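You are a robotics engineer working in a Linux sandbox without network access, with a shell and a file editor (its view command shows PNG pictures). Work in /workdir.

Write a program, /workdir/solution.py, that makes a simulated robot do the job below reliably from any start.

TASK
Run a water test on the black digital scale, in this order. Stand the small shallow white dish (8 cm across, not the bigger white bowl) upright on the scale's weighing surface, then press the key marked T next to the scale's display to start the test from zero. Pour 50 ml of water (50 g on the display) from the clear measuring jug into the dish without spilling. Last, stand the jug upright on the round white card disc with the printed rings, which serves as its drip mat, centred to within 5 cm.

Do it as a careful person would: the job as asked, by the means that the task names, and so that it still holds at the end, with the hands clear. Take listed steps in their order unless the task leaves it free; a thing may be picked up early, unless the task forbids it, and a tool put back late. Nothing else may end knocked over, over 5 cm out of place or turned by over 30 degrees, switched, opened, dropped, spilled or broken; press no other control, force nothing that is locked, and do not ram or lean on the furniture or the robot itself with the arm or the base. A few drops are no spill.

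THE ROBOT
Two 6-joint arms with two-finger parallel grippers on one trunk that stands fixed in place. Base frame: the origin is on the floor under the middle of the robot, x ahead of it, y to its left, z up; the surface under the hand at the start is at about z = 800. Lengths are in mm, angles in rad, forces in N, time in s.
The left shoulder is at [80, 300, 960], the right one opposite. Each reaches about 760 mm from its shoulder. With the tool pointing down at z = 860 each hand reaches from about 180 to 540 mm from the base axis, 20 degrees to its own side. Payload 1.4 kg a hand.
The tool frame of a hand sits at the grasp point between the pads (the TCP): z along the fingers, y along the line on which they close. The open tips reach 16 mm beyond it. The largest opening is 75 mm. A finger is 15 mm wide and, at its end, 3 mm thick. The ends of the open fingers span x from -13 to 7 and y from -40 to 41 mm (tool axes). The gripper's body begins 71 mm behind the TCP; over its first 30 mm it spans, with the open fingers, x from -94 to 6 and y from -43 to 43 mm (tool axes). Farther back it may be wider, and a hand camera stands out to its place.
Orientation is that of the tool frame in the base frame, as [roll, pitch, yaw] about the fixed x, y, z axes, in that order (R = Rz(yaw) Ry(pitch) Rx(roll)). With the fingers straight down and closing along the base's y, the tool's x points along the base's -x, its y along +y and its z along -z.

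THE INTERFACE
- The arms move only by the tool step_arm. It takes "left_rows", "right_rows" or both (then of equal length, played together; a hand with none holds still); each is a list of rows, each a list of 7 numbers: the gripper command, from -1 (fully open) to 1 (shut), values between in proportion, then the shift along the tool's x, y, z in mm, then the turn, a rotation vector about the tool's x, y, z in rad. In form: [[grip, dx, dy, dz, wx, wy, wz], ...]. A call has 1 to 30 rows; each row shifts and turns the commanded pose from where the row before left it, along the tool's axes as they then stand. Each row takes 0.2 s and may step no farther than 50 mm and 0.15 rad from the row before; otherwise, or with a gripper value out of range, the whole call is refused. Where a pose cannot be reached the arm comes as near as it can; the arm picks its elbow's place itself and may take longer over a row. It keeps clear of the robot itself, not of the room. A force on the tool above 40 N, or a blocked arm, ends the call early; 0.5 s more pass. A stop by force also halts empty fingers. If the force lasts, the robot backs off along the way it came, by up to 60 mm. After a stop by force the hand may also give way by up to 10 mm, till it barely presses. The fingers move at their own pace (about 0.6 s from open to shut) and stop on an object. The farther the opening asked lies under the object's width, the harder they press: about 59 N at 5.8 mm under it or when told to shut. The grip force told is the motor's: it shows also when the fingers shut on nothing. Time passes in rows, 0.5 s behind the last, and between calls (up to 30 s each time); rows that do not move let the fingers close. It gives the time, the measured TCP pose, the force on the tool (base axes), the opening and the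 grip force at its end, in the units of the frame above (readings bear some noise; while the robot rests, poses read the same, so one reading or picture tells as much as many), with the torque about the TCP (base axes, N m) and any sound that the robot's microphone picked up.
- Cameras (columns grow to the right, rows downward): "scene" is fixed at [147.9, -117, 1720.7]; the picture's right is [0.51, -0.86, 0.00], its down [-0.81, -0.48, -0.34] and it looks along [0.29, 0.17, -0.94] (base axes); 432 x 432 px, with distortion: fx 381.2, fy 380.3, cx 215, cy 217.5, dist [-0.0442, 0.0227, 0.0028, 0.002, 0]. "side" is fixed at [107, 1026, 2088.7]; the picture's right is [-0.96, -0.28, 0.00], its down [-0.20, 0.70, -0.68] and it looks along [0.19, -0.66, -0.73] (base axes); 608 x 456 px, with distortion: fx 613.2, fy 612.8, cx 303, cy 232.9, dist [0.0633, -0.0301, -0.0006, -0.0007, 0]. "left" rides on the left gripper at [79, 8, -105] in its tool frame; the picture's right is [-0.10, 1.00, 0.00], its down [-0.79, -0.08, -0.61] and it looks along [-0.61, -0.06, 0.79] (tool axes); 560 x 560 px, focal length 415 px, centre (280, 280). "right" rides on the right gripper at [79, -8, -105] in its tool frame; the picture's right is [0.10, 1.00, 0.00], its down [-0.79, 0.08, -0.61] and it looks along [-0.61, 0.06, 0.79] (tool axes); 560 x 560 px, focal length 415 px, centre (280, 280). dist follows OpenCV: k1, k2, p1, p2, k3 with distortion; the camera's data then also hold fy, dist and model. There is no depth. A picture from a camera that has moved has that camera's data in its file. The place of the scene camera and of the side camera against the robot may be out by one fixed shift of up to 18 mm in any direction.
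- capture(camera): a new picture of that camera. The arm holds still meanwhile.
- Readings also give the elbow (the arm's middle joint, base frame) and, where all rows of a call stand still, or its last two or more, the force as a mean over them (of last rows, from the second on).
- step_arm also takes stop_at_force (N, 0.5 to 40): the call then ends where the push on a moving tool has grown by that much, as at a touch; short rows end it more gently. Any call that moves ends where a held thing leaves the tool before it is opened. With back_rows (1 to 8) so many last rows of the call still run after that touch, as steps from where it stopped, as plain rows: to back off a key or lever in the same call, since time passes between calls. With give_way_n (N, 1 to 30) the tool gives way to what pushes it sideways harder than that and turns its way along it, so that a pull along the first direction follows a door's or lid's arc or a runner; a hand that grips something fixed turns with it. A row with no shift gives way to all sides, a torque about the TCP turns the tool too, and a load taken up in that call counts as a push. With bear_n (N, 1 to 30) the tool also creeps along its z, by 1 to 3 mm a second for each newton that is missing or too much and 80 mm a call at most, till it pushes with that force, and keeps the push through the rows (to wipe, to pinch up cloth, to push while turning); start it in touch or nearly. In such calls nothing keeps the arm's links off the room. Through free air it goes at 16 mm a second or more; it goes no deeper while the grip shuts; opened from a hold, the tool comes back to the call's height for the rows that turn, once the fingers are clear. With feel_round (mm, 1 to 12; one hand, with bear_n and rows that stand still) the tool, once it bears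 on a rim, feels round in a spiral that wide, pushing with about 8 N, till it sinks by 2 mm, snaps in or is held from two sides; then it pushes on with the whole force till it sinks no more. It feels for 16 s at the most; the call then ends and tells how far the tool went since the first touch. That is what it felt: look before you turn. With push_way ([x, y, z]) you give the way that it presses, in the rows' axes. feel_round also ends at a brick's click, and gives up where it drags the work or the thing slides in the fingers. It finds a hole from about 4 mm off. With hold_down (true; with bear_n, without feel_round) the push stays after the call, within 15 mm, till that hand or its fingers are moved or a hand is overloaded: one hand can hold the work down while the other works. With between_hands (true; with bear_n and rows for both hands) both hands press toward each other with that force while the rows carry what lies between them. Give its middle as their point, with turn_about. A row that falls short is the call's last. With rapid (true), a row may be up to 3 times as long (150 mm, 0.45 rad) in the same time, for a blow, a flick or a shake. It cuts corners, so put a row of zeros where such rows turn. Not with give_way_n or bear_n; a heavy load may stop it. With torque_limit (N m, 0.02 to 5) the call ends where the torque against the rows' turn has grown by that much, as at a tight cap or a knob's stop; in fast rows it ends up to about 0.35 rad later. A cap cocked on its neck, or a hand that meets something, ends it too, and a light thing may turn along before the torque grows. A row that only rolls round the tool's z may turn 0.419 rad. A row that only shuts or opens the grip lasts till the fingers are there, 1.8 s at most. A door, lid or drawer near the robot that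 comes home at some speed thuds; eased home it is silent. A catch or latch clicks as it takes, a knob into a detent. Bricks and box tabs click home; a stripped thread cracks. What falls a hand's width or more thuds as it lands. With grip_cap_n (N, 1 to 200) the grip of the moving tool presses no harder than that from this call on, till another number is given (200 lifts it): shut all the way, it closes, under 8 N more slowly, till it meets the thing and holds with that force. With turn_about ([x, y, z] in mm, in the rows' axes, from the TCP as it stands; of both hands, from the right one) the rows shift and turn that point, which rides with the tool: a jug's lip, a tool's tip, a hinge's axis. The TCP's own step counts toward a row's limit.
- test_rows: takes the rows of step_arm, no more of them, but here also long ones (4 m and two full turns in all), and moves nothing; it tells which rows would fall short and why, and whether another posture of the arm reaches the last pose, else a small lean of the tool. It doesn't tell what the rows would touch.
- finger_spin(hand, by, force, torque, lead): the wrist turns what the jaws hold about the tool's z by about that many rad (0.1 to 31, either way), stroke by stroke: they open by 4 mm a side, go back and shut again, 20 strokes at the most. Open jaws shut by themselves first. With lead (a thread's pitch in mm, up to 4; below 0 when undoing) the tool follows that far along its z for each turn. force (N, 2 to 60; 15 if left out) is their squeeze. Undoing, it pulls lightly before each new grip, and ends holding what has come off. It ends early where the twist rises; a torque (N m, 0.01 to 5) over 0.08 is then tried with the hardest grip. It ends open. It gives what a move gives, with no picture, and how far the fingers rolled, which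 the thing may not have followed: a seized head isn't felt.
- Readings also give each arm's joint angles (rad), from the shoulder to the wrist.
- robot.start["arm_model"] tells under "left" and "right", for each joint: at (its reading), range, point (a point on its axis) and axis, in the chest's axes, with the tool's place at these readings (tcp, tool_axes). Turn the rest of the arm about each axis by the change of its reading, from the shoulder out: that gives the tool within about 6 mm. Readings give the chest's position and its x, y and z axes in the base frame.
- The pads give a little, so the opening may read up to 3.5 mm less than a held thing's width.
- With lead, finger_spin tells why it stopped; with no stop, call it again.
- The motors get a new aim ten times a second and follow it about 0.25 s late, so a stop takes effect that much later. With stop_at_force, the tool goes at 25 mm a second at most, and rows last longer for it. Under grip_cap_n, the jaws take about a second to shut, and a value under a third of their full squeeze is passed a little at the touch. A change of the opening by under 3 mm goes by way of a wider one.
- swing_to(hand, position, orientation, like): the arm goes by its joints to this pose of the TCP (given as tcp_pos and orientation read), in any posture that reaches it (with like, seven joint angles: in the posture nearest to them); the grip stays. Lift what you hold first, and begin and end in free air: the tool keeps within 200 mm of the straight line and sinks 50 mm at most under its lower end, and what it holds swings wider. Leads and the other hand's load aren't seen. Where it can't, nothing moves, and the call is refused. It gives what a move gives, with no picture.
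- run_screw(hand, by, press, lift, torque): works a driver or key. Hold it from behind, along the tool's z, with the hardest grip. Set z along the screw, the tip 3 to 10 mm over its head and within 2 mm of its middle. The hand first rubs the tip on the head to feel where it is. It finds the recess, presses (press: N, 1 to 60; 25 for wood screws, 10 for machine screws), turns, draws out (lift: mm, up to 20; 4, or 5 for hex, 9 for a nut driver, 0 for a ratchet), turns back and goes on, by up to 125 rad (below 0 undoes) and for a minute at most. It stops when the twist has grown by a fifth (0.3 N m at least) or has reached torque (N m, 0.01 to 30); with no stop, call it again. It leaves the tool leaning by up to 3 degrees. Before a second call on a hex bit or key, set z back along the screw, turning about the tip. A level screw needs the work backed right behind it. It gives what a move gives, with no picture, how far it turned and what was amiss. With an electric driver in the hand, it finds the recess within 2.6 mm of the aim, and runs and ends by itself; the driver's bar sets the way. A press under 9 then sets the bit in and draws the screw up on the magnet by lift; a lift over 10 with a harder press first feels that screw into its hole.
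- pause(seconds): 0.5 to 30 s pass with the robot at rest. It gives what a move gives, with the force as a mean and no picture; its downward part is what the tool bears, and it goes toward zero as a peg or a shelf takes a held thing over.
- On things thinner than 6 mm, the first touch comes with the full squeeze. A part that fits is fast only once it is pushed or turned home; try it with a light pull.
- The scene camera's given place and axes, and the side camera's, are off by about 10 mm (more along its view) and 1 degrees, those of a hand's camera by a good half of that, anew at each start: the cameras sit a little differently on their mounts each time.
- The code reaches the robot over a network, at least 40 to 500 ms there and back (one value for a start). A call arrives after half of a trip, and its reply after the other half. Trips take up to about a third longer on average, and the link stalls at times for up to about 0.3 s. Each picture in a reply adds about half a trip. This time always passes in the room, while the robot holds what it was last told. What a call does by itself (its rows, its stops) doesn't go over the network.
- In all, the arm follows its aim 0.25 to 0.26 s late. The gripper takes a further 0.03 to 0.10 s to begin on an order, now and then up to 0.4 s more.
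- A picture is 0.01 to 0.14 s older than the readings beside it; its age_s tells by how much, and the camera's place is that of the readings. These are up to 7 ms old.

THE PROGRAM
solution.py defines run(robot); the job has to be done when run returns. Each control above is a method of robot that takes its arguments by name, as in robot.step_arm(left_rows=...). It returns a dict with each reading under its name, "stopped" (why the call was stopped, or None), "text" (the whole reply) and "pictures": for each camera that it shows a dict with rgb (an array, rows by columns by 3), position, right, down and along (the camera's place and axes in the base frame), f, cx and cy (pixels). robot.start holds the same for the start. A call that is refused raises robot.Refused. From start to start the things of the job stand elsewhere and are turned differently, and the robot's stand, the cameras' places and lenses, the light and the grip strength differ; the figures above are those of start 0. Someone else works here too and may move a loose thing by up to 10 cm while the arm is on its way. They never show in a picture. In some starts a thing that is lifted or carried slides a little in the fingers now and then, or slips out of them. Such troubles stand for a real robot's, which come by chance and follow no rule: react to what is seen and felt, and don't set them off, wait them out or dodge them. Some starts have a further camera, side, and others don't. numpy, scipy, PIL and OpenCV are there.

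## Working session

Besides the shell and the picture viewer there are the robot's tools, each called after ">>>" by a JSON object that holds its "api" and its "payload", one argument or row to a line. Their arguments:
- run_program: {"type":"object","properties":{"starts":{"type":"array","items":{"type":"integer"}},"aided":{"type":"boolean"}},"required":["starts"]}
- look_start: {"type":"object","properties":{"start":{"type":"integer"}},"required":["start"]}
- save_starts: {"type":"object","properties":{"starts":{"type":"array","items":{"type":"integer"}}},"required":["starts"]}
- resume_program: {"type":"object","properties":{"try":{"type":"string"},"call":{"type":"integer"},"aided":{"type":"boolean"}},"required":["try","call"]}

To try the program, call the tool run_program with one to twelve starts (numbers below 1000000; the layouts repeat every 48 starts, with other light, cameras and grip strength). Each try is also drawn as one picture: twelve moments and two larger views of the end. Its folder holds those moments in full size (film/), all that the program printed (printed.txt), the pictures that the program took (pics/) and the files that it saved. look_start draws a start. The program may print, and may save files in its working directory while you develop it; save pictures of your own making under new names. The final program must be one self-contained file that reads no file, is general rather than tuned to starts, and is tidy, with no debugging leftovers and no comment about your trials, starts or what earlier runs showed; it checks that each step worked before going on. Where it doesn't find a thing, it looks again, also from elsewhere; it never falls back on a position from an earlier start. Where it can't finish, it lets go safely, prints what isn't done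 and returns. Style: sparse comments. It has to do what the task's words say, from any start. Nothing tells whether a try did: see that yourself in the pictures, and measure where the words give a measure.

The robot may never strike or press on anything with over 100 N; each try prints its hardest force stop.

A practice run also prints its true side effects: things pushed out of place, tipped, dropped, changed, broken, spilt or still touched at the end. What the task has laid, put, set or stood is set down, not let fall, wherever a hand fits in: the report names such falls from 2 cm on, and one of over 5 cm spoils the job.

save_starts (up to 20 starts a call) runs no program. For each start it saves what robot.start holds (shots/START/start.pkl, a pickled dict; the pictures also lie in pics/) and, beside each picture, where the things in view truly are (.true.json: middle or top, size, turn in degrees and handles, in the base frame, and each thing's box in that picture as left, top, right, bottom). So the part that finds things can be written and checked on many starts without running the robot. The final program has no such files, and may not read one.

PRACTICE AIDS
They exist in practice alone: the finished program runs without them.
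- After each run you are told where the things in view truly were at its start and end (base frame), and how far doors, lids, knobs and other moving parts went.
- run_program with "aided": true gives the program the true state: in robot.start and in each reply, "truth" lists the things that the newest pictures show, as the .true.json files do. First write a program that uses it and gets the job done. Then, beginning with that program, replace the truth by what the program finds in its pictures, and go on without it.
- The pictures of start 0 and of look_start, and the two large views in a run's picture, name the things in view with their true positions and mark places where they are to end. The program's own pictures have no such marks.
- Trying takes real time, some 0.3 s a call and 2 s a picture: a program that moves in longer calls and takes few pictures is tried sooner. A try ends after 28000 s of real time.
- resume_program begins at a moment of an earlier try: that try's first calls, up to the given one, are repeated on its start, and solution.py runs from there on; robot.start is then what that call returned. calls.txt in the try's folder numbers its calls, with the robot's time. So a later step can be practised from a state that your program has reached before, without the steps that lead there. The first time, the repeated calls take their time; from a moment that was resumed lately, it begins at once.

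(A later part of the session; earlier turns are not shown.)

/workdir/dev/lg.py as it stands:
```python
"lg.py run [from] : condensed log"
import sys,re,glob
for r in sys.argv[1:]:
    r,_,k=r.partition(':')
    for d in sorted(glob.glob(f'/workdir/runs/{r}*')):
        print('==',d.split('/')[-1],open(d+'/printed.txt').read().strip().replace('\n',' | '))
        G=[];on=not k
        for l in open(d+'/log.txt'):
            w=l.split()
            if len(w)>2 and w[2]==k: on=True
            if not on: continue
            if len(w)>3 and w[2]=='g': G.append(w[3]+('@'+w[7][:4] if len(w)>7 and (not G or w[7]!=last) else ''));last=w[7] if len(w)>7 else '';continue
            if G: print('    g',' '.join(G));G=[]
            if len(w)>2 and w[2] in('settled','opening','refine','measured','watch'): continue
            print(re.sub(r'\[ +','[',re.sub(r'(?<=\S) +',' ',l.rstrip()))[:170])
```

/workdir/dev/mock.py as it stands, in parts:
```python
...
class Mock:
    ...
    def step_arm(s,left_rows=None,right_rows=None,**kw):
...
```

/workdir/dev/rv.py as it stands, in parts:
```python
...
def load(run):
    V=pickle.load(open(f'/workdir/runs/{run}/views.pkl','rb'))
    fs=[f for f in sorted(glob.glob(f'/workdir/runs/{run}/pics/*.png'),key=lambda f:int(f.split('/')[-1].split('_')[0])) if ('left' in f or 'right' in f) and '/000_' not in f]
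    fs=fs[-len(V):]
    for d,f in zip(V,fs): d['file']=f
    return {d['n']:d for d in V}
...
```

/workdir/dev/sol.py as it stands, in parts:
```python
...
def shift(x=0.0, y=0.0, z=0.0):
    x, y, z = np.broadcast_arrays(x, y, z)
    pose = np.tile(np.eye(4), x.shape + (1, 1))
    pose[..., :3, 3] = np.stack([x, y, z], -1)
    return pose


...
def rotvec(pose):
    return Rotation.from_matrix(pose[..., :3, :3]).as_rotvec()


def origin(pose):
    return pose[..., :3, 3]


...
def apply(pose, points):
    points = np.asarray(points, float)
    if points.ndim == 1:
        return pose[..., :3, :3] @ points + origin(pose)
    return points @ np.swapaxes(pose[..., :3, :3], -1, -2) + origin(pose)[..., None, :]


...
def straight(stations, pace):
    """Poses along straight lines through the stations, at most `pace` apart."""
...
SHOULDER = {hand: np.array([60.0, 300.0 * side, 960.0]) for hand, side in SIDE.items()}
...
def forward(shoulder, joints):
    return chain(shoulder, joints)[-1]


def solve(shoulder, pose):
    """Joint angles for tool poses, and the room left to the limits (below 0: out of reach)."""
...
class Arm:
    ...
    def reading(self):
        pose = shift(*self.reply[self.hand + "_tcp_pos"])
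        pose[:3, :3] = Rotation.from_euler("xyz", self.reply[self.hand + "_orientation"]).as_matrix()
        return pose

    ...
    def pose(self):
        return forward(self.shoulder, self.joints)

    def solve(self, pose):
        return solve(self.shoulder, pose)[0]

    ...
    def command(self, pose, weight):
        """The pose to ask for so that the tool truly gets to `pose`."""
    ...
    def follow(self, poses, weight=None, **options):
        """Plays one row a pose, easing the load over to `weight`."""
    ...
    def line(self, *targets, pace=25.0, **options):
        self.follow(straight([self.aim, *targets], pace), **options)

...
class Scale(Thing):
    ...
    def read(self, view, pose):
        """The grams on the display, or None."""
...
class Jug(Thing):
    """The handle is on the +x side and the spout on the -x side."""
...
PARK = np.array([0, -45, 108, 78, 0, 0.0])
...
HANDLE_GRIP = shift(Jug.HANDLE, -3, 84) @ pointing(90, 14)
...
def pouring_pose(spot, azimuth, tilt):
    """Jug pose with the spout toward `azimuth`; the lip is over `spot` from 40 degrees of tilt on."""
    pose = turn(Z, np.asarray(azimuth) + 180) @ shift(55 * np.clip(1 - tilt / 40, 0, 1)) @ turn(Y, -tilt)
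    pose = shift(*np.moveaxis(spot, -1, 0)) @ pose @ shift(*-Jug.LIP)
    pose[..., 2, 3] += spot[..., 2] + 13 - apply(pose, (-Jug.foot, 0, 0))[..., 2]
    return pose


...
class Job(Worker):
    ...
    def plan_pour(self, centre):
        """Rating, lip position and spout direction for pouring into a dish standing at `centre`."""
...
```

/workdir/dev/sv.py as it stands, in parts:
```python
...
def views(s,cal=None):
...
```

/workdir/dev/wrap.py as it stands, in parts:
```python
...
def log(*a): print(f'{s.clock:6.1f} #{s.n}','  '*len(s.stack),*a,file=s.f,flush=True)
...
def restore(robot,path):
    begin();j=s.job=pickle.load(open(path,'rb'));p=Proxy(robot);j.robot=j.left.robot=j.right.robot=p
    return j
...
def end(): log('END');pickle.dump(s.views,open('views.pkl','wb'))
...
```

```bash
cd /workdir; for r in 025 026 027 028; do echo == $r; cat runs/${r}_start13/log.txt | cut -c1-230 | head -50; done; grep -n "STOPPED" runs/024_start13/log.txt | head -20
```

```text
== 025
 424.2 #0  start tcp [ 642.  -199.2  909.2] cmd-read [-2.4  1.2 30.9] q [ -3.1  46.2  88.7 -23.  -57.9 -23. ] dq [-0.5 -2.5 -0.4 -0.6 -3.   1.7] F [-3.3, 0.1, -5.2] [-0.14, -0.27, -0.19]
 425.6 #1    0 tcp [ 643.9 -199.1  915.7] cmd-read [-1.7  0.9 53.8] q [ -3.   45.8  86.9 -19.6 -57.7 -23.8] dq [-0.5 -4.6 -0.9 -0.5 -3.1  2.4] F [8.6, -1.4, -9.3] [-0.28, -0.49, 0.05]
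 425.6 #1    
 426.9 #2    4 tcp [ 654.4 -189.4  927.4] cmd-read [-2.8  1.7 53.3] q [ -1.   44.5  87.9 -23.5 -51.3 -19.6] dq [-0.4 -4.8  0.1 -2.  -2.3  3.4] F [2.2, -1.5, -7.6] [-0.37, -0.57, 0.0]
 426.9 #2    
 428.3 #3    8 tcp [ 672.7 -177.4  931.5] cmd-read [ 0.4  1.9 62.8] q [  2.5  44.4  89.7 -30.9 -38.2 -12.3] dq [-0.4 -4.8 -0.1 -3.1 -1.8  3.2] F [6.9, 0.0, -6.2] [-0.43, -0.41, -0.02]
 428.3 #3    
 429.7 #4    12 tcp [ 687.7 -163.5  937.6] cmd-read [ 7.3  3.4 69.4] q [  6.7  44.4  89.6 -33.6 -24.1  -7.7] dq [-0.4 -3.4 -1.6 -5.1 -1.5  3.6] F [-9.0, -0.6, -4.0] [-0.53, -0.35, 0.0]
 429.7 #4    
 431.0 #5    16 tcp [ 702.8 -145.7  950.2] cmd-read [ 7.4  3.5 69.8] q [ 11.3  45.5  86.7 -34.6  -9.9  -3.6] dq [-0.3 -3.  -1.7 -5.3 -0.8  3.6] F [-7.1, -1.6, -4.4] [-0.51, -0.3, -0.01]
 431.0 #5    
 432.4 #6    20 tcp [ 716.6 -124.9  952.5] cmd-read [ 6.8  3.3 76.6] q [ 16.2  48.9  80.1 -31.8   5.3   0.2] dq [-0.3 -3.4 -1.3 -6.3 -0.9  3.5] F [-9.0, -3.8, -5.2] [-0.51, -0.33, 0.02]
 432.4 #6    
 433.6 #7    24 tcp [ 722.2 -114.1  953.6] cmd-read [ 7.2  3.8 77.9] q [ 18.5  51.1  75.8 -29.9  12.3   2. ] dq [-0.2 -3.3 -1.5 -6.6 -0.3  3.6] F [-7.9, -2.9, -4.8] [-0.51, -0.23, -0.03]
 433.6 #7    
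 433.6 #7  carried off [4.1 5.4 3.7] [ 0.4 -1.6  0.3] gap 9.8 held err [4.2 0.6 1.6] tilt 2/2 yaw -5 [830.0, 983.0]
 433.6 #7  END
== 026
 424.2 #0  start tcp [ 642.  -199.2  909.2] cmd-read [-2.4  1.2 30.9] q [ -3.1  46.2  88.7 -23.  -57.9 -23. ] dq [-0.5 -2.5 -0.4 -0.6 -3.   1.7] F [-3.3, 0.1, -5.2] [-0.14, -0.27, -0.19]
 426.3 #2  lift tcp [ 642.9 -198.7  918.5] cmd-read [-0.9  0.6 54.8] q [ -3.   45.3  87.2 -19.6 -57.8 -23.6] dq [-0.6 -4.5 -1.5  0.2 -3.1  2.2] F [0.2, -1.0, -9.3] [-0.28, -0.55, -0.04]
 430.9 #5  STOPPED stopped in row 4 (right hand): the arm was blocked; the commanded pose is now the measured one
 430.9 #5  out chunks 8 STOP tcp [ 673.4 -170.6  918.7] cmd-read [0. 0. 0.] q [  7.7  42.5  95.7 -35.6 -17.7  -6.9] dq [0. 0. 0. 0. 0. 0.] F [-0.6, -0.3, -0.9] [-0.08, -0.11, -0.04]
 438.7 #7  STOPPED stopped in row 1 (right hand): the arm was blocked; the commanded pose is now the measured one
 438.7 #7  back+out long 0 STOP tcp [ 687.8 -154.5  926.7] cmd-read [0. 0. 0.] q [ 16.1  44.2  88.3 -28.   12.2   0.6] dq [0. 0. 0. 0. 0. 0.] F [0.1, -0.2, -2.4] [-0.39, -0.18, -0.02]
 442.2 #10  further tcp [ 752.9 -161.2 1015.7] cmd-read [ 7.3  4.2 23.2] q [ 13.4  50.9  68.9 -30.3   9.7   4.1] dq [ 0.   0.9 -3.5 -1.3 -0.7  0.3] F [-10.2, -1.6, -5.1] [-0.54, -0.19, -0.04]
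 444.2 #12  further2 tcp [ 780.9 -167.7 1021.8] cmd-read [ 7.   4.7 21.7] q [ 12.   57.9  54.3 -22.9   8.3   4. ] dq [ 0.1  1.6 -4.3 -1.3 -0.6  0. ] F [-12.6, -2.4, -7.3] [-0.56, -0.17, -0.11]
 446.2 #13  STOPPED stopped in row 4 (right hand): the arm was blocked; the commanded pose is now the measured one
 446.2 #13  back 0 STOP tcp [ 731.1 -198.   928.3] cmd-read [0. 0. 0.] q [ 10.3  50.8  77.7 -26.5   7.    1.1] dq [0. 0. 0. 0. 0. 0.] F [0.9, -0.1, -5.5] [-0.55, -0.4, 0.05]
 450.0 #14  STOPPED stopped in row 14 (right hand): the arm was blocked; the commanded pose is now the measured one
 450.0 #14  down 0 STOP tcp [ 684.9 -234.9  917.6] cmd-read [0. 0. 0.] q [  6.8  43.7 100.5 -48.    3.8   1.5] dq [0. 0. 0. 0. 0. 0.] F [-1.0, -0.6, -1.0] [-0.23, 0.06, 0.03]
 451.8 #15  unload tcp [ 684.2 -235.1  915.8] cmd-read [ -1.6  -1.7 -10.4] q [  6.7  44.1 101.1 -49.5   3.5   2. ] dq [-0.   0.5 -0.1  1.3  0.3 -0.2] F [-3.2, -1.3, 0.4] [-0.18, 0.2, 0.11]
 458.5 #16  STOPPED stopped in row 28 (right hand): the arm was blocked; the commanded pose is now the measured one
 458.5 #16  load slow 0 STOP tcp [ 684.5 -235.8  914.8] cmd-read [0. 0. 0.] q [  6.7  44.3 101.1 -49.9   3.5   2.1] dq [0. 0. 0. 0. 0. 0.] F [-0.3, 0.6, -1.1] [-0.13, 0.04, 0.11]
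 458.5 #16  END
== 027
 424.2 #0  start tcp [ 642.  -199.2  909.2] cmd-read [-2.4  1.2 30.9] q [ -3.1  46.2  88.7 -23.  -57.9 -23. ] dq [-0.5 -2.5 -0.4 -0.6 -3.   1.7] F [-3.3, 0.1, -5.2] [-0.14, -0.27, -0.19]
 425.3 #1  lift 0 tcp [ 644.4 -199.3  922.3] cmd-read [-2.5  1.2 53. ] q [ -3.   45.1  86.6 -19.1 -57.8 -24.1] dq [-0.5 -4.5 -1.1 -0.  -3.   2.7] F [-0.1, -0.2, -9.7] [-0.29, -0.69, -0.01]
 426.5 #2  lift 3 tcp [ 644.6 -199.4  950. ] cmd-read [-4.7  1.4 53.2] q [ -3.   42.4  84.8 -14.9 -57.8 -23.9] dq [-0.5 -4.4 -1.4  0.5 -3.   2.5] F [0.0, -1.0, -9.3] [-0.32, -0.63, -0.04]
 427.6 #3  lift 6 tcp [ 644.4 -199.2  976.6] cmd-read [-6.7  1.3 54.4] q [ -3.   40.2  82.1  -9.8 -57.9 -24. ] dq [-0.5 -4.4 -1.6  0.5 -2.9  2.6] F [-0.3, 0.3, -8.1] [-0.29, -0.66, -0.04]
 428.4 #4  lift 9 tcp [ 643.1 -199.   984.5] cmd-read [-6.1  1.2 55.7] q [ -3.   39.3  81.5  -8.1 -57.7 -24. ] dq [-0.5 -4.2 -2.1  0.5 -3.1  2.6] F [-4.6, 1.0, -8.7] [-0.29, -0.71, 0.03]
 433.2 #5  out long 0 tcp [ 700.2 -143.6 1010.1] cmd-read [ 6.2  2.3 78.6] q [ 16.8  39.9  81.9 -24.5  12.8   2. ] dq [-0.3 -2.9 -2.4 -6.1 -0.6  3.7] F [-13.0, -4.4, -6.6] [-0.55, -0.24, 0.03]
 433.9 #6  hold1 0 tcp [ 700.4 -143.5 1010.1] cmd-read [ 6.   2.2 78.6] q [ 16.7  39.9  81.9 -24.5  12.5   2. ] dq [-0.3 -3.  -2.4 -6.1 -0.3  3.7] F [-6.8, -3.2, -6.4] [-0.52, -0.19, 0.02]
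 435.5 #7  hold5 0 tcp [ 700.5 -143.4 1010.1] cmd-read [ 5.9  2.1 78.6] q [ 16.8  40.   81.8 -24.4  12.6   2. ] dq [-0.3 -3.  -2.3 -6.2 -0.4  3.7] F [-6.7, -2.5, -6.9] [-0.57, -0.22, -0.02]
 436.7 #8  further 0 tcp [ 723.4 -148.1 1012.2] cmd-read [ 5.8 -1.6 79.6] q [ 15.6  44.6  73.5 -21.   11.6   1.9] dq [-0.7 -3.  -2.3 -6.1 -1.1  3.1] F [-10.9, -2.5, -8.4] [-0.45, -0.29, -0.07]
 437.9 #9  further 3 tcp [ 746.1 -150.9 1014.1] cmd-read [ 4.1 -2.2 80.7] q [ 14.7  50.1  63.4 -16.4  10.6   1.7] dq [-0.7 -3.2 -1.8 -6.6 -1.   2.9] F [-7.7, -1.3, -5.7] [-0.5, -0.16, -0.07]
 439.0 #10  further 6 tcp [ 767.  -153.3 1016.1] cmd-read [ 3.8 -3.  81.7] q [ 13.9  56.1  51.9 -11.    9.9   1.7] dq [-0.7 -3.  -2.  -6.6 -1.1  2.7] F [-15.6, -3.7, -7.2] [-0.48, -0.24, -0.06]
 440.2 #11  further 9 tcp [ 789.6 -155.6 1023.2] cmd-read [ 0.9 -4.  77.3] q [13.2 65.1 33.9 -3.1  9.4  1.1] dq [-0.8 -3.4 -0.9 -6.5 -1.3  3. ] F [-20.7, -4.6, -8.1] [-0.48, -0.29, -0.06]
 445.0 #12  back 0 tcp [ 643.  -196.8  981.6] cmd-read [-5.6 -1.3 58.7] q [ -2.6  39.3  82.   -8.5 -57.  -23.8] dq [-0.9 -4.2 -2.6  0.8 -3.8  1.8] F [2.3, 0.4, -8.2] [-0.27, -0.46, -0.13]
 447.2 #13  down 0 tcp [ 644.6 -196.3  925. ] cmd-read [-4.4 -2.  21.3] q [ -2.7  44.8  87.4 -20.8 -57.6 -24.2] dq [-0.9 -1.7  0.1 -1.  -3.2  2.2] F [-4.7, 0.4, -0.6] [-0.21, -0.19, -0.05]
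 451.9 #14  out+up 0 tcp [ 759.8 -153.8 1044.4] cmd-read [-0.5  0.5 82.4] q [14.  53.  51.3 -7.6  9.9  1.3] dq [-0.3 -3.4 -2.  -6.  -0.4  3.7] F [-14.6, -4.8, -8.1] [-0.53, -0.22, 0.0]
 451.9 #14  END
== 028
 424.2 #0  start tcp [ 642.  -199.2  909.2] cmd-read [-2.4  1.2 30.9] q [ -3.1  46.2  88.7 -23.  -57.9 -23. ] dq [-0.5 -2.5 -0.4 -0.6 -3.   1.7] F [-3.3, 0.1, -5.2] [-0.14, -0.27, -0.19]
 425.7 #1  down tcp [ 643.3 -195.2  904.3] cmd-read [ -3.7  -2.8 -14.2] q [ -3.3  48.9  88.8 -31.  -60.9 -18.6] dq [-0.2  0.7  1.5 -0.6  0.1 -2.8] F [-4.3, -1.7, 6.9] [-0.01, 0.8, 0.23]
 426.5 #2  press tcp [ 644.5 -194.9  902.7] cmd-read [ -4.9  -3.1 -17.6] q [ -3.4  49.6  88.4 -31.9 -61.2 -17.9] dq [-0.2  0.7  2.  -0.5  0.3 -3.5] F [-4.0, -2.6, 6.8] [0.02, 0.9, 0.19]
 427.3 #3  press tcp [ 644.9 -194.9  901.4] cmd-read [ -5.3  -3.1 -21.3] q [ -3.4  49.9  88.5 -32.8 -61.2 -17.4] dq [-0.1  1.   2.  -0.3  0.4 -4. ] F [-6.0, -1.4, 9.7] [0.09, 1.09, 0.26]
 428.0 #4  press tcp [ 645.4 -195.1  900.5] cmd-read [ -5.8  -2.9 -25.4] q [ -3.5  50.3  88.3 -33.4 -61.5 -17. ] dq [-0.1  1.3  2.2 -0.4  0.7 -4.4] F [-3.0, -1.1, 9.1] [0.17, 1.03, 0.26]
 428.8 #5  press tcp [ 645.7 -194.7  900.1] cmd-read [ -6.1  -3.3 -30. ] q [ -3.5  50.7  88.2 -34.4 -61.8 -16.5] dq [-0.   1.7  2.3 -0.2  1.  -4.9] F [-4.1, -2.6, 8.7] [0.13, 1.16, 0.31]
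 429.6 #6  press tcp [ 645.8 -194.5  899.6] cmd-read [ -6.2  -3.5 -34.5] q [ -3.6  51.2  88.  -35.5 -62.5 -16.1] dq [ 0.1  1.9  2.5  0.2  1.7 -5.3] F [-4.4, -1.1, 9.9] [0.25, 1.14, 0.22]
 430.3 #7  press tcp [ 646.  -194.2  899.2] cmd-read [ -6.4  -3.8 -39.1] q [ -3.6  51.5  87.9 -36.3 -62.9 -15.8] dq [ 0.1  2.2  2.6  0.3  2.1 -5.5] F [-5.6, -3.3, 10.6] [0.19, 1.28, 0.23]
 431.1 #8  press tcp [ 646.  -193.9  898.8] cmd-read [ -6.4  -4.1 -43.7] q [ -3.7  51.9  87.9 -37.3 -63.3 -15.6] dq [ 0.1  2.6  2.6  0.6  2.5 -5.8] F [-5.1, -2.6, 12.1] [0.27, 1.27, 0.23]
 431.8 #9  press tcp [ 646.2 -193.4  898.4] cmd-read [ -6.6  -4.6 -48.3] q [ -3.7  52.3  87.7 -38.3 -63.8 -15.1] dq [ 0.2  2.9  2.7  1.   3.  -6.3] F [-6.1, -3.4, 13.6] [0.25, 1.33, 0.28]
 432.6 #10  press tcp [ 646.8 -192.5  898. ] cmd-read [ -7.2  -5.5 -52.9] q [ -3.7  52.9  87.3 -39.4 -64.3 -14.6] dq [ 0.2  3.1  3.   1.3  3.4 -6.8] F [-5.9, -3.3, 14.1] [0.21, 1.35, 0.29]
 433.4 #11  press tcp [ 647.  -192.2  897.6] cmd-read [ -7.4  -5.8 -57.5] q [ -3.7  53.2  87.3 -40.2 -64.6 -14.5] dq [ 0.2  3.5  2.9  1.5  3.7 -6.9] F [-6.5, -2.7, 14.4] [0.29, 1.39, 0.24]
 434.1 #12  press tcp [ 647.5 -191.7  897.4] cmd-read [ -7.9  -6.3 -62.3] q [ -3.8  53.8  86.8 -41.  -65.3 -14.2] dq [ 0.2  3.7  3.3  1.7  4.4 -7.2] F [-4.9, -3.8, 16.5] [0.36, 1.49, 0.27]
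 434.9 #13  press tcp [ 647.9 -191.4  896.9] cmd-read [ -8.3  -6.6 -66.8] q [ -3.7  54.1  86.6 -41.4 -65.4 -14.2] dq [ 0.2  4.2  3.3  1.5  4.6 -7.2] F [-9.5, -3.0, 18.4] [-0.87, 1.84, 0.03]
 435.7 #14  press tcp [ 648.  -191.5  896.5] cmd-read [ -8.4  -6.5 -71.4] q [ -3.8  54.2  86.4 -41.5 -65.6 -14. ] dq [ 0.3  4.9  3.3  0.9  4.8 -7.3] F [-11.0, -2.6, 20.4] [-1.59, 2.12, -0.12]
 436.4 #15  press tcp [ 648.9 -191.8  895.8] cmd-read [ -9.3  -6.2 -75.7] q [ -3.8  54.5  86.1 -41.7 -65.5 -13.5] dq [ 0.3  5.4  3.4  0.5  4.7 -7.9] F [-11.7, -3.8, 22.6] [-2.16, 2.56, -0.08]
 437.2 #16  press tcp [ 649.8 -192.2  895.6] cmd-read [-10.2  -5.8 -80.5] q [ -3.9  54.8  85.7 -41.6 -65.6 -12.8] dq [ 0.4  5.9  3.6 -0.1  4.7 -8.5] F [-12.2, -3.8, 23.9] [-2.49, 2.83, -0.27]
 437.9 #17  press tcp [ 651.1 -192.6  895.4] cmd-read [-11.5  -5.4 -85.3] q [ -3.9  55.2  85.1 -41.6 -65.6 -12.2] dq [ 0.4  6.3  4.  -0.7  4.8 -9.1] F [-14.1, -5.1, 26.6] [-2.75, 3.09, -0.4]
 438.7 #18  press tcp [ 651.9 -193.4  895. ] cmd-read [-12.3  -4.6 -89.9] q [ -4.   55.3  84.9 -41.6 -65.5 -11.8] dq [ 0.5  7.   3.9 -1.2  4.7 -9.6] F [-14.8, -3.8, 28.5] [-3.25, 3.44, -0.69]
 439.4 #19  press tcp [ 653.  -193.7  894.5] cmd-read [-13.4  -4.3 -94.4] q [ -4.   55.7  84.5 -41.9 -65.4 -10.9] dq [  0.5   7.4   4.1  -1.5   4.6 -10.5] F [-16.7, -3.8, 29.9] [-3.74, 3.66, -1.09]
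 440.2 #20  press tcp [ 654.  -194.2  894.3] cmd-read [-14.4  -3.8 -99.2] q [ -4.1  55.8  84.2 -41.8 -65.2 -10.6] dq [  0.5   8.1   4.   -2.1   4.4 -10.8] F [-16.6, -3.8, 31.5] [-3.92, 3.91, -1.19]
 441.0 #21  press tcp [ 655.3 -194.6  891.1] cmd-read [ -15.7   -3.4 -101. ] q [ -4.1  56.5  83.8 -41.9 -65.  -10. ] dq [  0.6   8.4   4.1  -2.5   4.1 -11.4] F [-19.3, -3.8, 32.0] [-4.34, 4.11, -1.56]
 441.9 #22  STOPPED stopped in row 1 (right hand): the force on the tool passed its limit at 40 N (the readings are from after the stop); the commanded pose is now the measured one
 441.9 #22  press tcp [ 654.7 -196.2  902.2] cmd-read [0. 0. 0.] q [ -4.4  55.4  83.3 -41.  -65.7  -8.2] dq [0. 0. 0. 0. 0. 0.] F [-1.9, 0.0, 4.8] [-1.65, 1.05, -0.5]
 443.0 #23  zero tcp [ 655.  -196.4  902.3] cmd-read [-0.3  0.2 -0.1] q [ -4.4  55.4  83.3 -41.  -65.6  -8.3] dq [-0.   0.  -0.  -0.  -0.1  0.1] F [-3.2, -0.9, 5.7] [-1.61, 0.88, -0.58]
 445.6 #24  STOPPED stopped in row 11 (right hand): the force on the tool passed its limit at 41 N (the readings are from after the stop); the commanded pose is now the measured one
 445.6 #24  down+up tcp [ 660.8 -203.8  906.9] cmd-read [0. 0. 0.] q [ -5.9  60.2  76.5 -45.3 -69.6   5.3] dq [0. 0. 0. 0. 0. 0.] F [2.0, -1.2, 1.8] [-1.41, 0.71, -0.73]
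 446.8 #25  zero tcp [ 660.9 -203.9  907.1] cmd-read [-0.1  0.1 -0.2] q [ -5.9  60.1  76.6 -45.3 -69.5   5.2] dq [ 0.   0.  -0.1  0.  -0.1  0.1] F [0.5, -1.5, 2.8] [-1.52, 0.76, -0.71]
 448.3 #26  up55 tcp [ 660.  -203.5  911.3] cmd-read [ 0.8 -0.3 50.6] q [ -5.6  57.3  77.6 -37.8 -67.9   0.3] dq [-0.3 -3.7 -2.2  0.3 -1.7  4.9] F [4.7, -1.0, -10.4] [-0.2, -0.58, 0.03]
 449.1 #27  up tcp [ 660.1 -203.5  917.5] cmd-read [ 0.7 -0.3 49.4] q [ -5.5  56.5  77.7 -37.3 -67.8   0.3] dq [-0.3 -3.4 -2.6  0.6 -1.8  5. ] F [8.8, -0.8, -11.2] [-0.21, -0.51, 0.03]
 449.8 #28  up tcp [ 660.1 -204.1  922.2] cmd-read [ 0.7  0.3 49.7] q [ -5.6  56.   77.5 -36.4 -67.8   0.3] dq [-0.3 -3.4 -2.7  0.4 -1.7  5. ] F [4.2, -0.1, -9.2] [-0.24, -0.55, -0.02]
 450.6 #29  up tcp [ 659.6 -203.9  924.4] cmd-read [ 1.2  0.1 52.5] q [ -5.6  55.5  77.6 -35.7 -67.7   0.3] dq [-0.3 -3.4 -3.1  0.5 -1.9  5. ] F [0.7, -0.9, -9.5] [-0.3, -0.6, -0.02]
 451.4 #30  up tcp [ 659.5 -203.8  928.1] cmd-read [ 1.3  0.  53.8] q [ -5.6  55.   77.5 -34.9 -67.7   0.3] dq [-0.3 -3.4 -3.3  0.5 -1.9  5. ] F [-1.6, 0.3, -8.8] [-0.22, -0.57, -0.02]
 452.1 #31  up tcp [ 659.3 -203.5  933.4] cmd-read [ 1.5 -0.3 53.5] q [ -5.5  54.3  77.6 -34.2 -67.5   0.3] dq [-0.4 -3.1 -3.7  0.6 -2.   5. ] F [1.7, -0.1, -9.2] [-0.28, -0.57, -0.02]
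 453.0 #32  up tcp [ 660.1 -204.   937.6] cmd-read [ 0.7  0.2 54.3] q [ -5.6  54.   77.  -33.4 -67.6   0.3] dq [-0.3 -3.3 -3.5  0.6 -2.   5. ] F [7.4, -0.4, -10.9] [-0.2, -0.53, -0.05]
 453.8 #33  up tcp [ 659.6 -203.   942.3] cmd-read [ 1.2 -0.8 54.6] q [ -5.5  53.4  77.  -32.6 -67.5   0.3] dq [-0.4 -3.1 -3.9  0.7 -2.   5. ] F [-4.3, 0.5, -8.9] [-0.25, -0.62, 0.0]
 454.5 #34  up tcp [ 660.1 -203.4  947.5] cmd-read [ 0.7 -0.4 54.4] q [ -5.5  52.9  76.6 -31.9 -67.5   0.3] dq [-0.4 -3.  -4.   0.8 -2.1  5. ] F [0.0, -0.6, -8.4] [-0.25, -0.57, -0.02]
 455.3 #35  up tcp [ 660.7 -203.4  952.7] cmd-read [ 0.1 -0.4 54.2] q [ -5.5  52.5  76.1 -31.  -67.5   0.3] dq [-0.4 -3.  -3.9  0.8 -2.1  5. ] F [0.3, 0.0, -8.8] [-0.23, -0.61, -0.04]
 456.0 #36  up tcp [ 661.7 -203.8  957.5] cmd-read [-0.9  0.  54.4] q [ -5.5  52.3  75.3 -29.8 -67.6  -0. ] dq [-0.3 -3.2 -3.6  0.5 -1.9  5.3] F [-0.6, -0.2, -8.5] [-0.25, -0.61, -0.01]
 456.9 #37  up tcp [ 661.2 -203.3  963.2] cmd-read [-0.4 -0.5 53.7] q [ -5.5  51.5  75.4 -29.3 -67.5  -0. ] dq [-0.4 -2.8 -4.2  0.9 -2.1  5.3] F [-6.5, 0.3, -7.6] [-0.25, -0.66, -0.02]
 457.7 #38  up tcp [ 661.4 -203.6  966.9] cmd-read [-0.6 -0.2 55. ] q [ -5.5  51.2  75.  -28.5 -67.5  -0. ] dq [-0.4 -2.8 -4.4  0.9 -2.1  5.3] F [0.3, 0.0, -7.7] [-0.23, -0.58, -0.01]
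 457.7 #38  END
23: 117.5 #68      STOPPED stopped in row 19 (left hand): the held thing left the tool; the commanded pose is now the measured one
40: 175.1 #107      STOPPED stopped in row 12 (left hand): the held thing left the tool; the commanded pose is now the measured one
125: 430.8 #258      STOPPED stopped in row 27 (right hand): the arm was blocked; the commanded pose is now the measured one
128: 435.2 #259      STOPPED stopped in row 15 (right hand): the arm was blocked; the commanded pose is now the measured one
131: 438.0 #260      STOPPED stopped in row 7 (right hand): the arm was blocked; the commanded pose is now the measured one
134: 440.7 #261      STOPPED stopped in row 7 (right hand): the arm was blocked; the commanded pose is now the measured one
137: 443.4 #262      STOPPED stopped in row 7 (right hand): the arm was blocked; the commanded pose is now the measured one
140: 446.2 #263      STOPPED stopped in row 7 (right hand): the arm was blocked; the commanded pose is now the measured one
143: 448.9 #264      STOPPED stopped in row 7 (right hand): the arm was blocked; the commanded pose is now the measured one
146: 451.6 #265      STOPPED stopped in row 7 (right hand): the arm was blocked; the commanded pose is now the measured one
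149: 454.2 #266      STOPPED stopped in row 6 (right hand): the arm was blocked; the commanded pose is now the measured one
152: 457.1 #267      STOPPED stopped in row 6 (right hand): the arm was blocked; the commanded pose is now the measured one
155: 459.6 #268      STOPPED stopped in row 6 (right hand): the arm was blocked; the commanded pose is now the measured one
```

```bash
cd /workdir; ls runs/024_start13; sed -n 240,275p runs/024_start13/calls.txt | cut -c1-250; python3 dev/lg.py 024_start13:pour | head -70
```

```text
cal.pkl
calls.txt
film
film.png
log.txt
pics
printed.txt
snap109.pkl
snap152.pkl
snap171.pkl
snap50.pkl
snap70.pkl
solution.py
views.pkl
240 397.1 s capture
241 399.5 s step_arm
242 404.4 s step_arm
243 405.6 s step_arm
244 405.9 s capture
245 406.2 s capture
246 408.4 s step_arm
247 408.6 s capture
248 410.7 s step_arm
249 410.9 s capture
250 412.2 s step_arm
251 412.5 s capture
252 413.8 s step_arm
253 414.0 s capture
254 415.2 s step_arm
255 417.6 s step_arm
256 422.4 s step_arm
257 424.2 s step_arm
258 430.8 s step_arm
259 435.2 s step_arm
260 438.0 s step_arm
261 440.7 s step_arm
262 443.4 s step_arm
263 446.2 s step_arm
264 448.9 s step_arm
265 451.6 s step_arm
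266 454.2 s step_arm
267 457.1 s step_arm
268 459.6 s step_arm
== 024_start13 the left arm was stopped: stopped in row 19 (left hand): the held thing left the tool; the commanded pose is now the measured one | the left arm was stopped: stopped in row 12 (left hand): the held thing left the tool; the commanded pose is now the measured one | the right arm was stopped: stopped in row 27 (right hand): the arm was blocked; the commanded pose is now the measured one | the right arm was stopped: stopped in row 15 (right hand): the arm was blocked; the commanded pose is now the measured one | the right arm was stopped: stopped in row 7 (right hand): the arm was blocked; the commanded pose is now the measured one | the right arm was stopped: stopped in row 7 (right hand): the arm was blocked; the commanded pose is now the measured one | the right arm was stopped: stopped in row 7 (right hand): the arm was blocked; the commanded pose is now the measured one | the right arm was stopped: stopped in row 7 (right hand): the arm was blocked; the commanded pose is now the measured one | the right arm was stopped: stopped in row 7 (right hand): the arm was blocked; the commanded pose is now the measured one | the right arm was stopped: stopped in row 7 (right hand): the arm was blocked; the commanded pose is now the measured one | the right arm was stopped: stopped in row 6 (right hand): the arm was blocked; the commanded pose is now the measured one | the right arm was stopped: stopped in row 6 (right hand): the arm was blocked; the commanded pose is now the measured one | the right arm was stopped: stopped in row 6 (right hand): the arm was blocked; the commanded pose is now the measured one | the display shows 0 g | not done: pouring 50 g, standing the jug on its mat
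 265.9 #171 pour
 265.9 #171 take_jug
 272.8 #172 locate right jug
 284.9 #178 search jug 0.55 err [-0.6 0.6 0.5] tilt 0/0 yaw 0
 284.9 #178 shift_jug
 284.9 #178 grasp right jug left
 311.9 #196 grasped off [2.3 -1.2 1.5] [-0.4 -0.3 -0.1] gap 4.8 held err [0. -4.1 1.4] tilt 1/1 yaw -5 [800.0, 947.0]
 311.9 #196 set_down right
 320.0 #198 carried off [-0.6 0.5 4.5] [0.3 0. 0.2] gap 4.8 held err [-6. -5.2 0.7] tilt 0/3 yaw -5 [813.0, 967.0]
 329.1 #203 released ['err [-5.6 -7. 0.5] tilt 0/0 yaw -5']
 329.1 #203 locate right jug
 340.6 #209 search jug 0.50 err [-1.9 0.5 0.5] tilt 0/0 yaw 1
 340.6 #209 shift_jug
 340.6 #209 grasp right jug left
 369.9 #228 grasped off [-0.4 -2. -1.5] [-0.6 -0.1 0.3] gap 4.5 held err [-2. -5.8 -1.4] tilt 1/1 yaw -2 [799.0, 947.0]
 369.9 #228 set_down right
 375.9 #229 carried off [-2.1 0. 4.4] [0.2 0. 0.3] gap 4.5 held err [-6.4 -4.8 -0.3] tilt 0/3 yaw -2 [816.0, 967.0]
 380.5 #233 MOVED measuring jug [577.0, -164.0, 874.0] -31.0 -> [578.0, -162.0, 872.0] -31.0 0
 385.1 #234 released ['err [-5.7 -6.1 0.5] tilt 0/0 yaw -2']
 385.1 #234 locate right jug
 396.9 #240 search jug 0.50 err [-0.7 1.1 0.5] tilt 0/0 yaw -0
 396.9 #240 grasp right jug left
 424.2 #257 grasped off [0.7 1.4 4.5] [1. 0.3 -0.1] gap 9.9 held err [1.1 4.8 4.2] tilt 1/2 yaw -5 [799.0, 949.0]
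 430.8 #258 STOPPED stopped in row 27 (right hand): the arm was blocked; the commanded pose is now the measured one
 430.8 #258 FAIL the right arm was stopped: stopped in row 27 (right hand): the arm was blocked; the commanded pose is now the measured one
 430.8 #258 set_down right
 435.2 #259 STOPPED stopped in row 15 (right hand): the arm was blocked; the commanded pose is now the measured one
 435.2 #259 FAIL the right arm was stopped: stopped in row 15 (right hand): the arm was blocked; the commanded pose is now the measured one
 435.2 #259 set_down right
 438.0 #260 STOPPED stopped in row 7 (right hand): the arm was blocked; the commanded pose is now the measured one
 438.0 #260 FAIL the right arm was stopped: stopped in row 7 (right hand): the arm was blocked; the commanded pose is now the measured one
 438.0 #260 set_down right
 440.7 #261 STOPPED stopped in row 7 (right hand): the arm was blocked; the commanded pose is now the measured one
 440.7 #261 FAIL the right arm was stopped: stopped in row 7 (right hand): the arm was blocked; the commanded pose is now the measured one
 440.7 #261 set_down right
 443.4 #262 STOPPED stopped in row 7 (right hand): the arm was blocked; the commanded pose is now the measured one
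 443.4 #262 FAIL the right arm was stopped: stopped in row 7 (right hand): the arm was blocked; the commanded pose is now the measured one
 443.4 #262 set_down right
 446.2 #263 STOPPED stopped in row 7 (right hand): the arm was blocked; the commanded pose is now the measured one
 446.2 #263 FAIL the right arm was stopped: stopped in row 7 (right hand): the arm was blocked; the commanded pose is now the measured one
 446.2 #263 set_down right
 448.9 #264 STOPPED stopped in row 7 (right hand): the arm was blocked; the commanded pose is now the measured one
 448.9 #264 FAIL the right arm was stopped: stopped in row 7 (right hand): the arm was blocked; the commanded pose is now the measured one
 448.9 #264 set_down right
 451.6 #265 STOPPED stopped in row 7 (right hand): the arm was blocked; the commanded pose is now the measured one
 451.6 #265 FAIL the right arm was stopped: stopped in row 7 (right hand): the arm was blocked; the commanded pose is now the measured one
 451.6 #265 set_down right
 454.2 #266 STOPPED stopped in row 6 (right hand): the arm was blocked; the commanded pose is now the measured one
 454.2 #266 FAIL the right arm was stopped: stopped in row 6 (right hand): the arm was blocked; the commanded pose is now the measured one
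 454.2 #266 set_down right
 457.1 #267 STOPPED stopped in row 6 (right hand): the arm was blocked; the commanded pose is now the measured one
 457.1 #267 FAIL the right arm was stopped: stopped in row 6 (right hand): the arm was blocked; the commanded pose is now the measured one
 457.1 #267 set_down right
 459.6 #268 STOPPED stopped in row 6 (right hand): the arm was blocked; the commanded pose is now the measured one
 459.6 #268 FAIL the right arm was stopped: stopped in row 6 (right hand): the arm was blocked; the commanded pose is now the measured one
 459.6 #268 END
```

```bash
cd /workdir; cat > dev/exp2.py <<'EOF'
import sol,numpy as np,time,pickle
from sol import *
import wrap as W
def run(robot):
    j=W.restore(robot,'/workdir/runs/024_start13/snap171.pkl');arm=j.right
    arm.reply=j.robot.start;j.left.reply=j.robot.start
    arm.sent=arm.reading()
    def show(tag):
        r=arm.reply;q=solve(SHOULDER['right'],arm.reading())[0];c=solve(SHOULDER['right'],arm.sent)[0]
        W.log(tag,'tcp',origin(arm.reading()),'lag',origin(arm.sent)-origin(arm.reading()),'rot %.1f'%np.degrees(norm(rotvec(inv(arm.sent)@arm.reading()))),'dq',c-q,'F',r['right_force'])
    V=pickle.load(open('/workdir/runs/024_start13/views.pkl','rb'))[-1]
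    j.jug.pose=V['poses']['jug'];j.dish.pose=V['poses']['dish']
    arm.aim=j.jug.pose@HANDLE_GRIP;arm.held=j.jug;arm.grip=HANDLE_GRIP;arm.opening=0;arm.weight=6.;arm.weight_at=apply(inv(arm.grip),Jug.weight_at)
    arm.wanted=arm.solve(arm.aim)-arm.offset;arm.sent=arm.command(arm.aim,6.)
    j.left.aim=forward(j.left.shoulder,PARK)
    arm.line(shift(z=150)@arm.aim,pace=12);show('lift')
    _,spot,az=j.plan_pour(origin(j.dish.pose))
    goal=shift(z=120)@pouring_pose(spot,az,0)@arm.grip
    def go():
        for p in straight([arm.aim,goal],13): arm.follow([p])
    go();show('out')
    home=arm.sent;lag=arm.sent@inv(arm.reading())
    def raw(tag,v,n,z=0):
        rows=[[1,*(arm.sent[:3,:3].T@np.array(v,float)).tolist(),0,0,0]]*n+[[1,0,0,0,0,0,0]]*z
        t=arm.reply['clock']
        arm.reply=j.robot.step_arm(right_rows=rows)
        arm.sent=shift(*np.array(v)*n)@arm.sent
        if arm.reply['stopped']:
            open('stop.txt','a').write(arm.reply['text']+'\n\n')
            arm.sent=inv(lag)@arm.sent
        show(f'{tag} {v} x{n}+{z} dt {arm.reply["clock"]-t:.1f}')
        return arm.reply['stopped']
    def back():
        P=straight([arm.sent,home],10)
        for k in range(0,len(P),2):
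            rows=[]
            for p in P[k:k+2]:
                s=inv(arm.sent)@p;rows.append([1,*origin(s).tolist(),*rotvec(s).tolist()]);arm.sent=p
            arm.reply=j.robot.step_arm(right_rows=rows)
            if arm.reply['stopped']: show('back blocked');raise SystemExit
    try:
        for v,n,z in [((0,0,3),2,0),((0,0,3),10,0),((0,0,6),5,3),((0,0,6),5,0),((0,0,12),4,3),((0,0,12),4,0),((-6,0,0),8,0),((-13,0,0),5,3),((-13,0,0),5,0),((13,0,0),4,0),((0,13,0),4,0),((0,-13,0),4,0),((0,0,-12),3,0),((0,0,25),2,0)]:
            raw('t',v,n,z);back()
    finally: W.end()
EOF
```

```text
(no output)
```

>>> {"api": "resume_program", "payload": {
  "try": "024_start13",
  "call": 257,
  "aided": true
}}

```text
start 13: the program crashed; ended at 435 s after 10 calls; force stops 0; side effects: jug is still touched; picture: runs/029_start13/film.png
truly, at the start (base frame, mm): dip dish middle [464.0, 293.0, 815.0], turned 136.0 degrees; kitchen scale pan top [708.0, 90.0, 818.0], turned -90.0 degrees; kitchen scale tare button middle [604.0, 35.0, 819.0], slid to -0.0 (shut 0.0, open 2.0); measuring jug middle [579.0, -193.0, 872.0], turned 82.0 degrees; braiding disc middle [705.0, -295.0, 801.0], turned -120.0 degrees; spray bottle middle [455.0, 575.0, 935.0], turned -180.0 degrees; spray bottle trigger middle [492.0, 575.0, 1025.0], turned to -0.0 degrees (shut 0.0, open 20.0); sponge middle [565.0, 575.0, 816.0]; steel bench block middle [695.0, -520.0, 810.0], turned -85.0 degrees; chasing hammer middle [423.0, -747.0, 812.0], turned 88.0 degrees; order card middle [535.0, -685.0, 800.0], turned -87.0 degrees; copper blank middle [765.0, -525.0, 801.0], turned -90.0 degrees; rubber stamp middle [690.0, -630.0, 839.0], turned -10.0 degrees; silver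 bangle middle [695.0, 480.0, 804.0], turned -90.0 degrees
truly, at the end (base frame, mm): dip dish middle [705.0, 85.0, 833.0], turned 129.0 degrees; kitchen scale pan top [708.0, 90.0, 818.0], turned -90.0 degrees; kitchen scale tare button middle [604.0, 35.0, 819.0], slid to -0.0 (shut 0.0, open 2.0); measuring jug middle [625.0, -108.0, 971.0], turned -50.0 degrees; braiding disc middle [705.0, -295.0, 801.0], turned -120.0 degrees; crimp bead packet middle [845.0, -96.0, 802.0], turned -90.0 degrees; eye pin bag middle [868.0, -158.0, 801.0], turned -90.0 degrees; cord hank middle [907.0, -149.0, 807.0], turned -90.0 degrees; green zip bag middle [912.0, -159.0, 807.0], turned -90.0 degrees; crimp tube packet middle [853.0, -18.0, 804.0], turned -90.0 degrees; bead bowl middle [845.0, -360.0, 826.0], turned -90.0 degrees; kitchen scale middle [690.0, 90.0, 809.0], turned -90.0 degrees; large zip bag middle [939.0, -207.0, 804.0], turned -90.0 degrees; glitter yarn hank middle [941.0, -181.0, 803.0], turned -90.0 degrees; twine hank middle [944.0, -215.0, 803.0], turned -90.0 degrees; dark bracelet fifth link middle [926.0, -25.0, 803.0], turned to -0.0 degrees (shut 0.0, open 100.0)
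truly, parts that move: kitchen scale tare button slides from 0 (shut) to 2 (open) mm: -0 at the start, -0 to -0 on the way, -0 at the end; spray bottle trigger turns from 0 (shut) to 20 (open) degrees: -0 at the start, -0 to -0 on the way, -0 at the end; dark bracelet last link turns from 0 (shut) to 100 (open) degrees: -0 at the start, -0 to -0 on the way, -0 at the end; earring hook turns from 0 (shut) to 80 (open) degrees: 0 at the start, 0 to 0 on the way, 0 at the end; dark bracelet tenth link turns from 0 (shut) to 100 (open) degrees: -0 at the start, -0 to -0 on the way, -0 at the end; dark bracelet fifth link turns from 0 (shut) to 100 (open) degrees: -0 at the start, -0 to -0 on the way, -0 at the end
Traceback (most recent call last):
  File "/workdir/dev/exp2.py", line 21, in run
    go();show('out')
    ~~^^
  File "/workdir/dev/exp2.py", line 20, in go
    for p in straight([arm.aim,goal],13): arm.follow([p])
                                          ~~~~~~~~~~^^^^^
  File "/workdir/dev/sol.py", line 285, in follow
    raise Failure(f"the {self.hand} arm was stopped: {self.reply['stopped']}")
sol.Failure: the right arm was stopped: stopped in row 1 (right hand): the arm was blocked; the commanded pose is now the measured one
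```

```bash
cd /workdir; cat runs/029_start13/log.txt | cut -c1-200; python3 - <<'EOF'
s=open('/workdir/dev/exp2.py').read()
s=s.replace("""        for p in straight([arm.aim,goal],13): arm.follow([p])
    go();show('out')""","""        for p in straight([arm.aim,goal],13):
            c=arm.sent;r=arm.reading();t=arm.reply['clock']
            try: arm.follow([p])
            except Failure:
                open('stop.txt','a').write(arm.reply['text']+'\\n\\n');W.log('dt',arm.reply['clock']-t);W.end();raise SystemExit
            show('go dt %.2f cmdstep %s moved %s'%(arm.reply['clock']-t,origin(arm.sent)-origin(c),origin(arm.reading())-origin(r)))
    go();show('out')""")
open('/workdir/dev/exp2.py','w').write(s)
EOF
```

```text
 427.3 #1  lift tcp [ 642.9 -199.2 1047. ] lag [-11.4   1.7  54. ] rot 4.8 dq [-0.6 -3.7 -2.4  0.4 -3.3  2.5] F [0.8, 0.1, -8.6]
 434.7 #10  STOPPED stopped in row 1 (right hand): the arm was blocked; the commanded pose is now the measured one
```

>>> {"api": "resume_program", "payload": {
  "try": "024_start13",
  "call": 257,
  "aided": false
}}

```text
start 13: the program ran to its end; ended at 435 s after 10 calls; force stops 0; side effects: jug is still touched; picture: runs/030_start13/film.png
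truly, at the start (base frame, mm): dip dish middle [464.0, 293.0, 815.0], turned 136.0 degrees; kitchen scale pan top [708.0, 90.0, 818.0], turned -90.0 degrees; kitchen scale tare button middle [604.0, 35.0, 819.0], slid to -0.0 (shut 0.0, open 2.0); measuring jug middle [579.0, -193.0, 872.0], turned 82.0 degrees; braiding disc middle [705.0, -295.0, 801.0], turned -120.0 degrees; spray bottle middle [455.0, 575.0, 935.0], turned -180.0 degrees; spray bottle trigger middle [492.0, 575.0, 1025.0], turned to -0.0 degrees (shut 0.0, open 20.0); sponge middle [565.0, 575.0, 816.0]; steel bench block middle [695.0, -520.0, 810.0], turned -85.0 degrees; chasing hammer middle [423.0, -747.0, 812.0], turned 88.0 degrees; order card middle [535.0, -685.0, 800.0], turned -87.0 degrees; copper blank middle [765.0, -525.0, 801.0], turned -90.0 degrees; rubber stamp middle [690.0, -630.0, 839.0], turned -10.0 degrees; silver bangle middle [695.0, 480.0, 804.0], turned -90.0 degrees
truly, at the end (base frame, mm): dip dish middle [705.0, 85.0, 833.0], turned 129.0 degrees; kitchen scale pan top [708.0, 90.0, 818.0], turned -90.0 degrees; kitchen scale tare button middle [604.0, 35.0, 819.0], slid to -0.0 (shut 0.0, open 2.0); measuring jug middle [625.0, -108.0, 971.0], turned -50.0 degrees; braiding disc middle [705.0, -295.0, 801.0], turned -120.0 degrees; crimp bead packet middle [845.0, -96.0, 802.0], turned -90.0 degrees; eye pin bag middle [868.0, -158.0, 801.0], turned -90.0 degrees; cord hank middle [907.0, -149.0, 807.0], turned -90.0 degrees; green zip bag middle [912.0, -159.0, 807.0], turned -90.0 degrees; crimp tube packet middle [853.0, -18.0, 804.0], turned -90.0 degrees; bead bowl middle [845.0, -360.0, 826.0], turned -90.0 degrees; kitchen scale middle [690.0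, 90.0, 809.0], turned -90.0 degrees; large zip bag middle [939.0, -207.0, 804.0], turned -90.0 degrees; glitter yarn hank middle [941.0, -181.0, 803.0], turned -90.0 degrees; twine hank middle [944.0, -215.0, 803.0], turned -90.0 degrees; dark bracelet fifth link middle [926.0, -25.0, 803.0], turned to -0.0 degrees (shut 0.0, open 100.0)
truly, parts that move: kitchen scale tare button slides from 0 (shut) to 2 (open) mm: -0 at the start, -0 to -0 on the way, -0 at the end; spray bottle trigger turns from 0 (shut) to 20 (open) degrees: -0 at the start, -0 to -0 on the way, -0 at the end; dark bracelet last link turns from 0 (shut) to 100 (open) degrees: -0 at the start, -0 to -0 on the way, -0 at the end; earring hook turns from 0 (shut) to 80 (open) degrees: 0 at the start, 0 to 0 on the way, 0 at the end; dark bracelet tenth link turns from 0 (shut) to 100 (open) degrees: -0 at the start, -0 to -0 on the way, -0 at the end; dark bracelet fifth link turns from 0 (shut) to 100 (open) degrees: -0 at the start, -0 to -0 on the way, -0 at the end
```

```bash
cd /workdir; cat runs/030_start13/log.txt | cut -c1-220; cat runs/030_start13/stop.txt | cut -c1-400 | grep -v truth | head -30
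```

```text
 427.3 #1  lift tcp [ 642.9 -199.2 1047. ] lag [-11.4   1.7  54. ] rot 4.8 dq [-0.6 -3.7 -2.4  0.4 -3.3  2.5] F [0.8, 0.1, -8.6]
 428.1 #2  go dt 0.80 cmdstep [ 4.9  8.8 -3.2] moved [4.2 9.2 1. ] tcp [ 647.1 -190.  1048. ] lag [-10.7   1.3  49.8] rot 4.5 dq [-0.5 -3.8 -1.2 -0.9 -2.8  3. ] F [9.2, -2.0, -4.6]
 428.9 #3  go dt 0.80 cmdstep [4.8 3.8 3.6] moved [ 4.   4.2 -0.9] tcp [ 651.1 -185.8 1047.1] lag [-9.8  1.  54.3] rot 5.3 dq [-0.5 -4.2 -0.8 -2.  -2.5  3.3] F [10.2, -0.7, -3.8]
 429.6 #4  go dt 0.70 cmdstep [4.7 3.9 3.7] moved [3.8 2.5 0.9] tcp [ 654.9 -183.3 1048. ] lag [-8.9  2.3 57.1] rot 5.5 dq [-0.4 -4.  -1.6 -1.3 -2.3  2.9] F [9.6, 0.2, -4.6]
 430.4 #5  go dt 0.80 cmdstep [4.6 3.9 3.9] moved [3.8 5.1 1.7] tcp [ 658.7 -178.2 1049.7] lag [-8.1  1.1 59.3] rot 6.1 dq [-0.5 -4.2 -1.2 -2.5 -2.1  3.5] F [4.5, -0.2, -5.9]
 431.1 #6  go dt 0.70 cmdstep [4.5 3.9 4. ] moved [ 3.8  3.6 -0.4] tcp [ 662.5 -174.6 1049.3] lag [-7.3  1.4 63.6] rot 6.6 dq [-0.4 -4.2 -1.8 -2.1 -2.   3.2] F [8.5, -1.0, -5.6]
 431.9 #7  go dt 0.80 cmdstep [4.4 3.9 4. ] moved [4.  4.1 1.5] tcp [ 666.5 -170.5 1050.8] lag [-6.9  1.3 66.2] rot 7.3 dq [-0.4 -4.3 -1.5 -2.8 -2.   3. ] F [7.4, 0.0, -5.0]
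 432.7 #8  go dt 0.80 cmdstep [4.3 3.9 4.1] moved [4.  3.7 1.9] tcp [ 670.5 -166.8 1052.7] lag [-6.6  1.5 68.3] rot 7.6 dq [-0.4 -4.2 -1.7 -2.8 -1.8  3. ] F [9.5, -0.2, -5.2]
 433.4 #9  go dt 0.70 cmdstep [4.8 4.  2. ] moved [ 2.7  4.  -0.6] tcp [ 673.2 -162.8 1052.1] lag [-4.5  1.5 70.9] rot 8.5 dq [-0.3 -4.1 -1.7 -3.9 -1.3  3.4] F [-1.1, -0.5, -7.9]
 434.7 #10  STOPPED stopped in row 1 (right hand): the arm was blocked; the commanded pose is now the measured one
 434.7 #10  dt 1.3000000000000114
 434.7 #10  END
clock: 434.7
left_tcp_pos: [210.0, 296.9, 1099.8]
left_orientation: [-3.098, 0.703, -3.086]
left_force: [-0.4, 0.0, -0.1]
left_ft_torque: [-0.03, 0.04, 0.0]
left_finger_gap: 75.0
left_grasp_force: 0.0
left_joint angles: [-0.002, -0.775, 0.0, 1.883, 1.33, 1.562, 0.042]
left_elbow: [-104.9, 300.0, 1149.1]
right_tcp_pos: [671.7, -164.9, 1013.1]
right_orientation: [-2.939, 1.284, -2.353]
right_force: [0.2, 0.2, -3.4]
right_ft_torque: [-0.33, -0.63, 0.04]
right_finger_gap: 9.8
right_grasp_force: 49.9
right_joint angles: [0.115, 0.616, 0.0, 1.401, -0.136, 1.127, -0.195]
right_elbow: [231.0, -279.9, 1174.8]
right joints allow a turn about the tool's z of: [2.094, -1.92]
chest position: [0.2, 0.0, 960.2]
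chest axes: [[1.0, 0.0, -0.0002], [0.0, 1.0, 0.0], [0.0002, 0.0, 1.0]]
stops so far: 1
stopped in row 1 (right hand): the arm was blocked; the commanded pose is now the measured one
```

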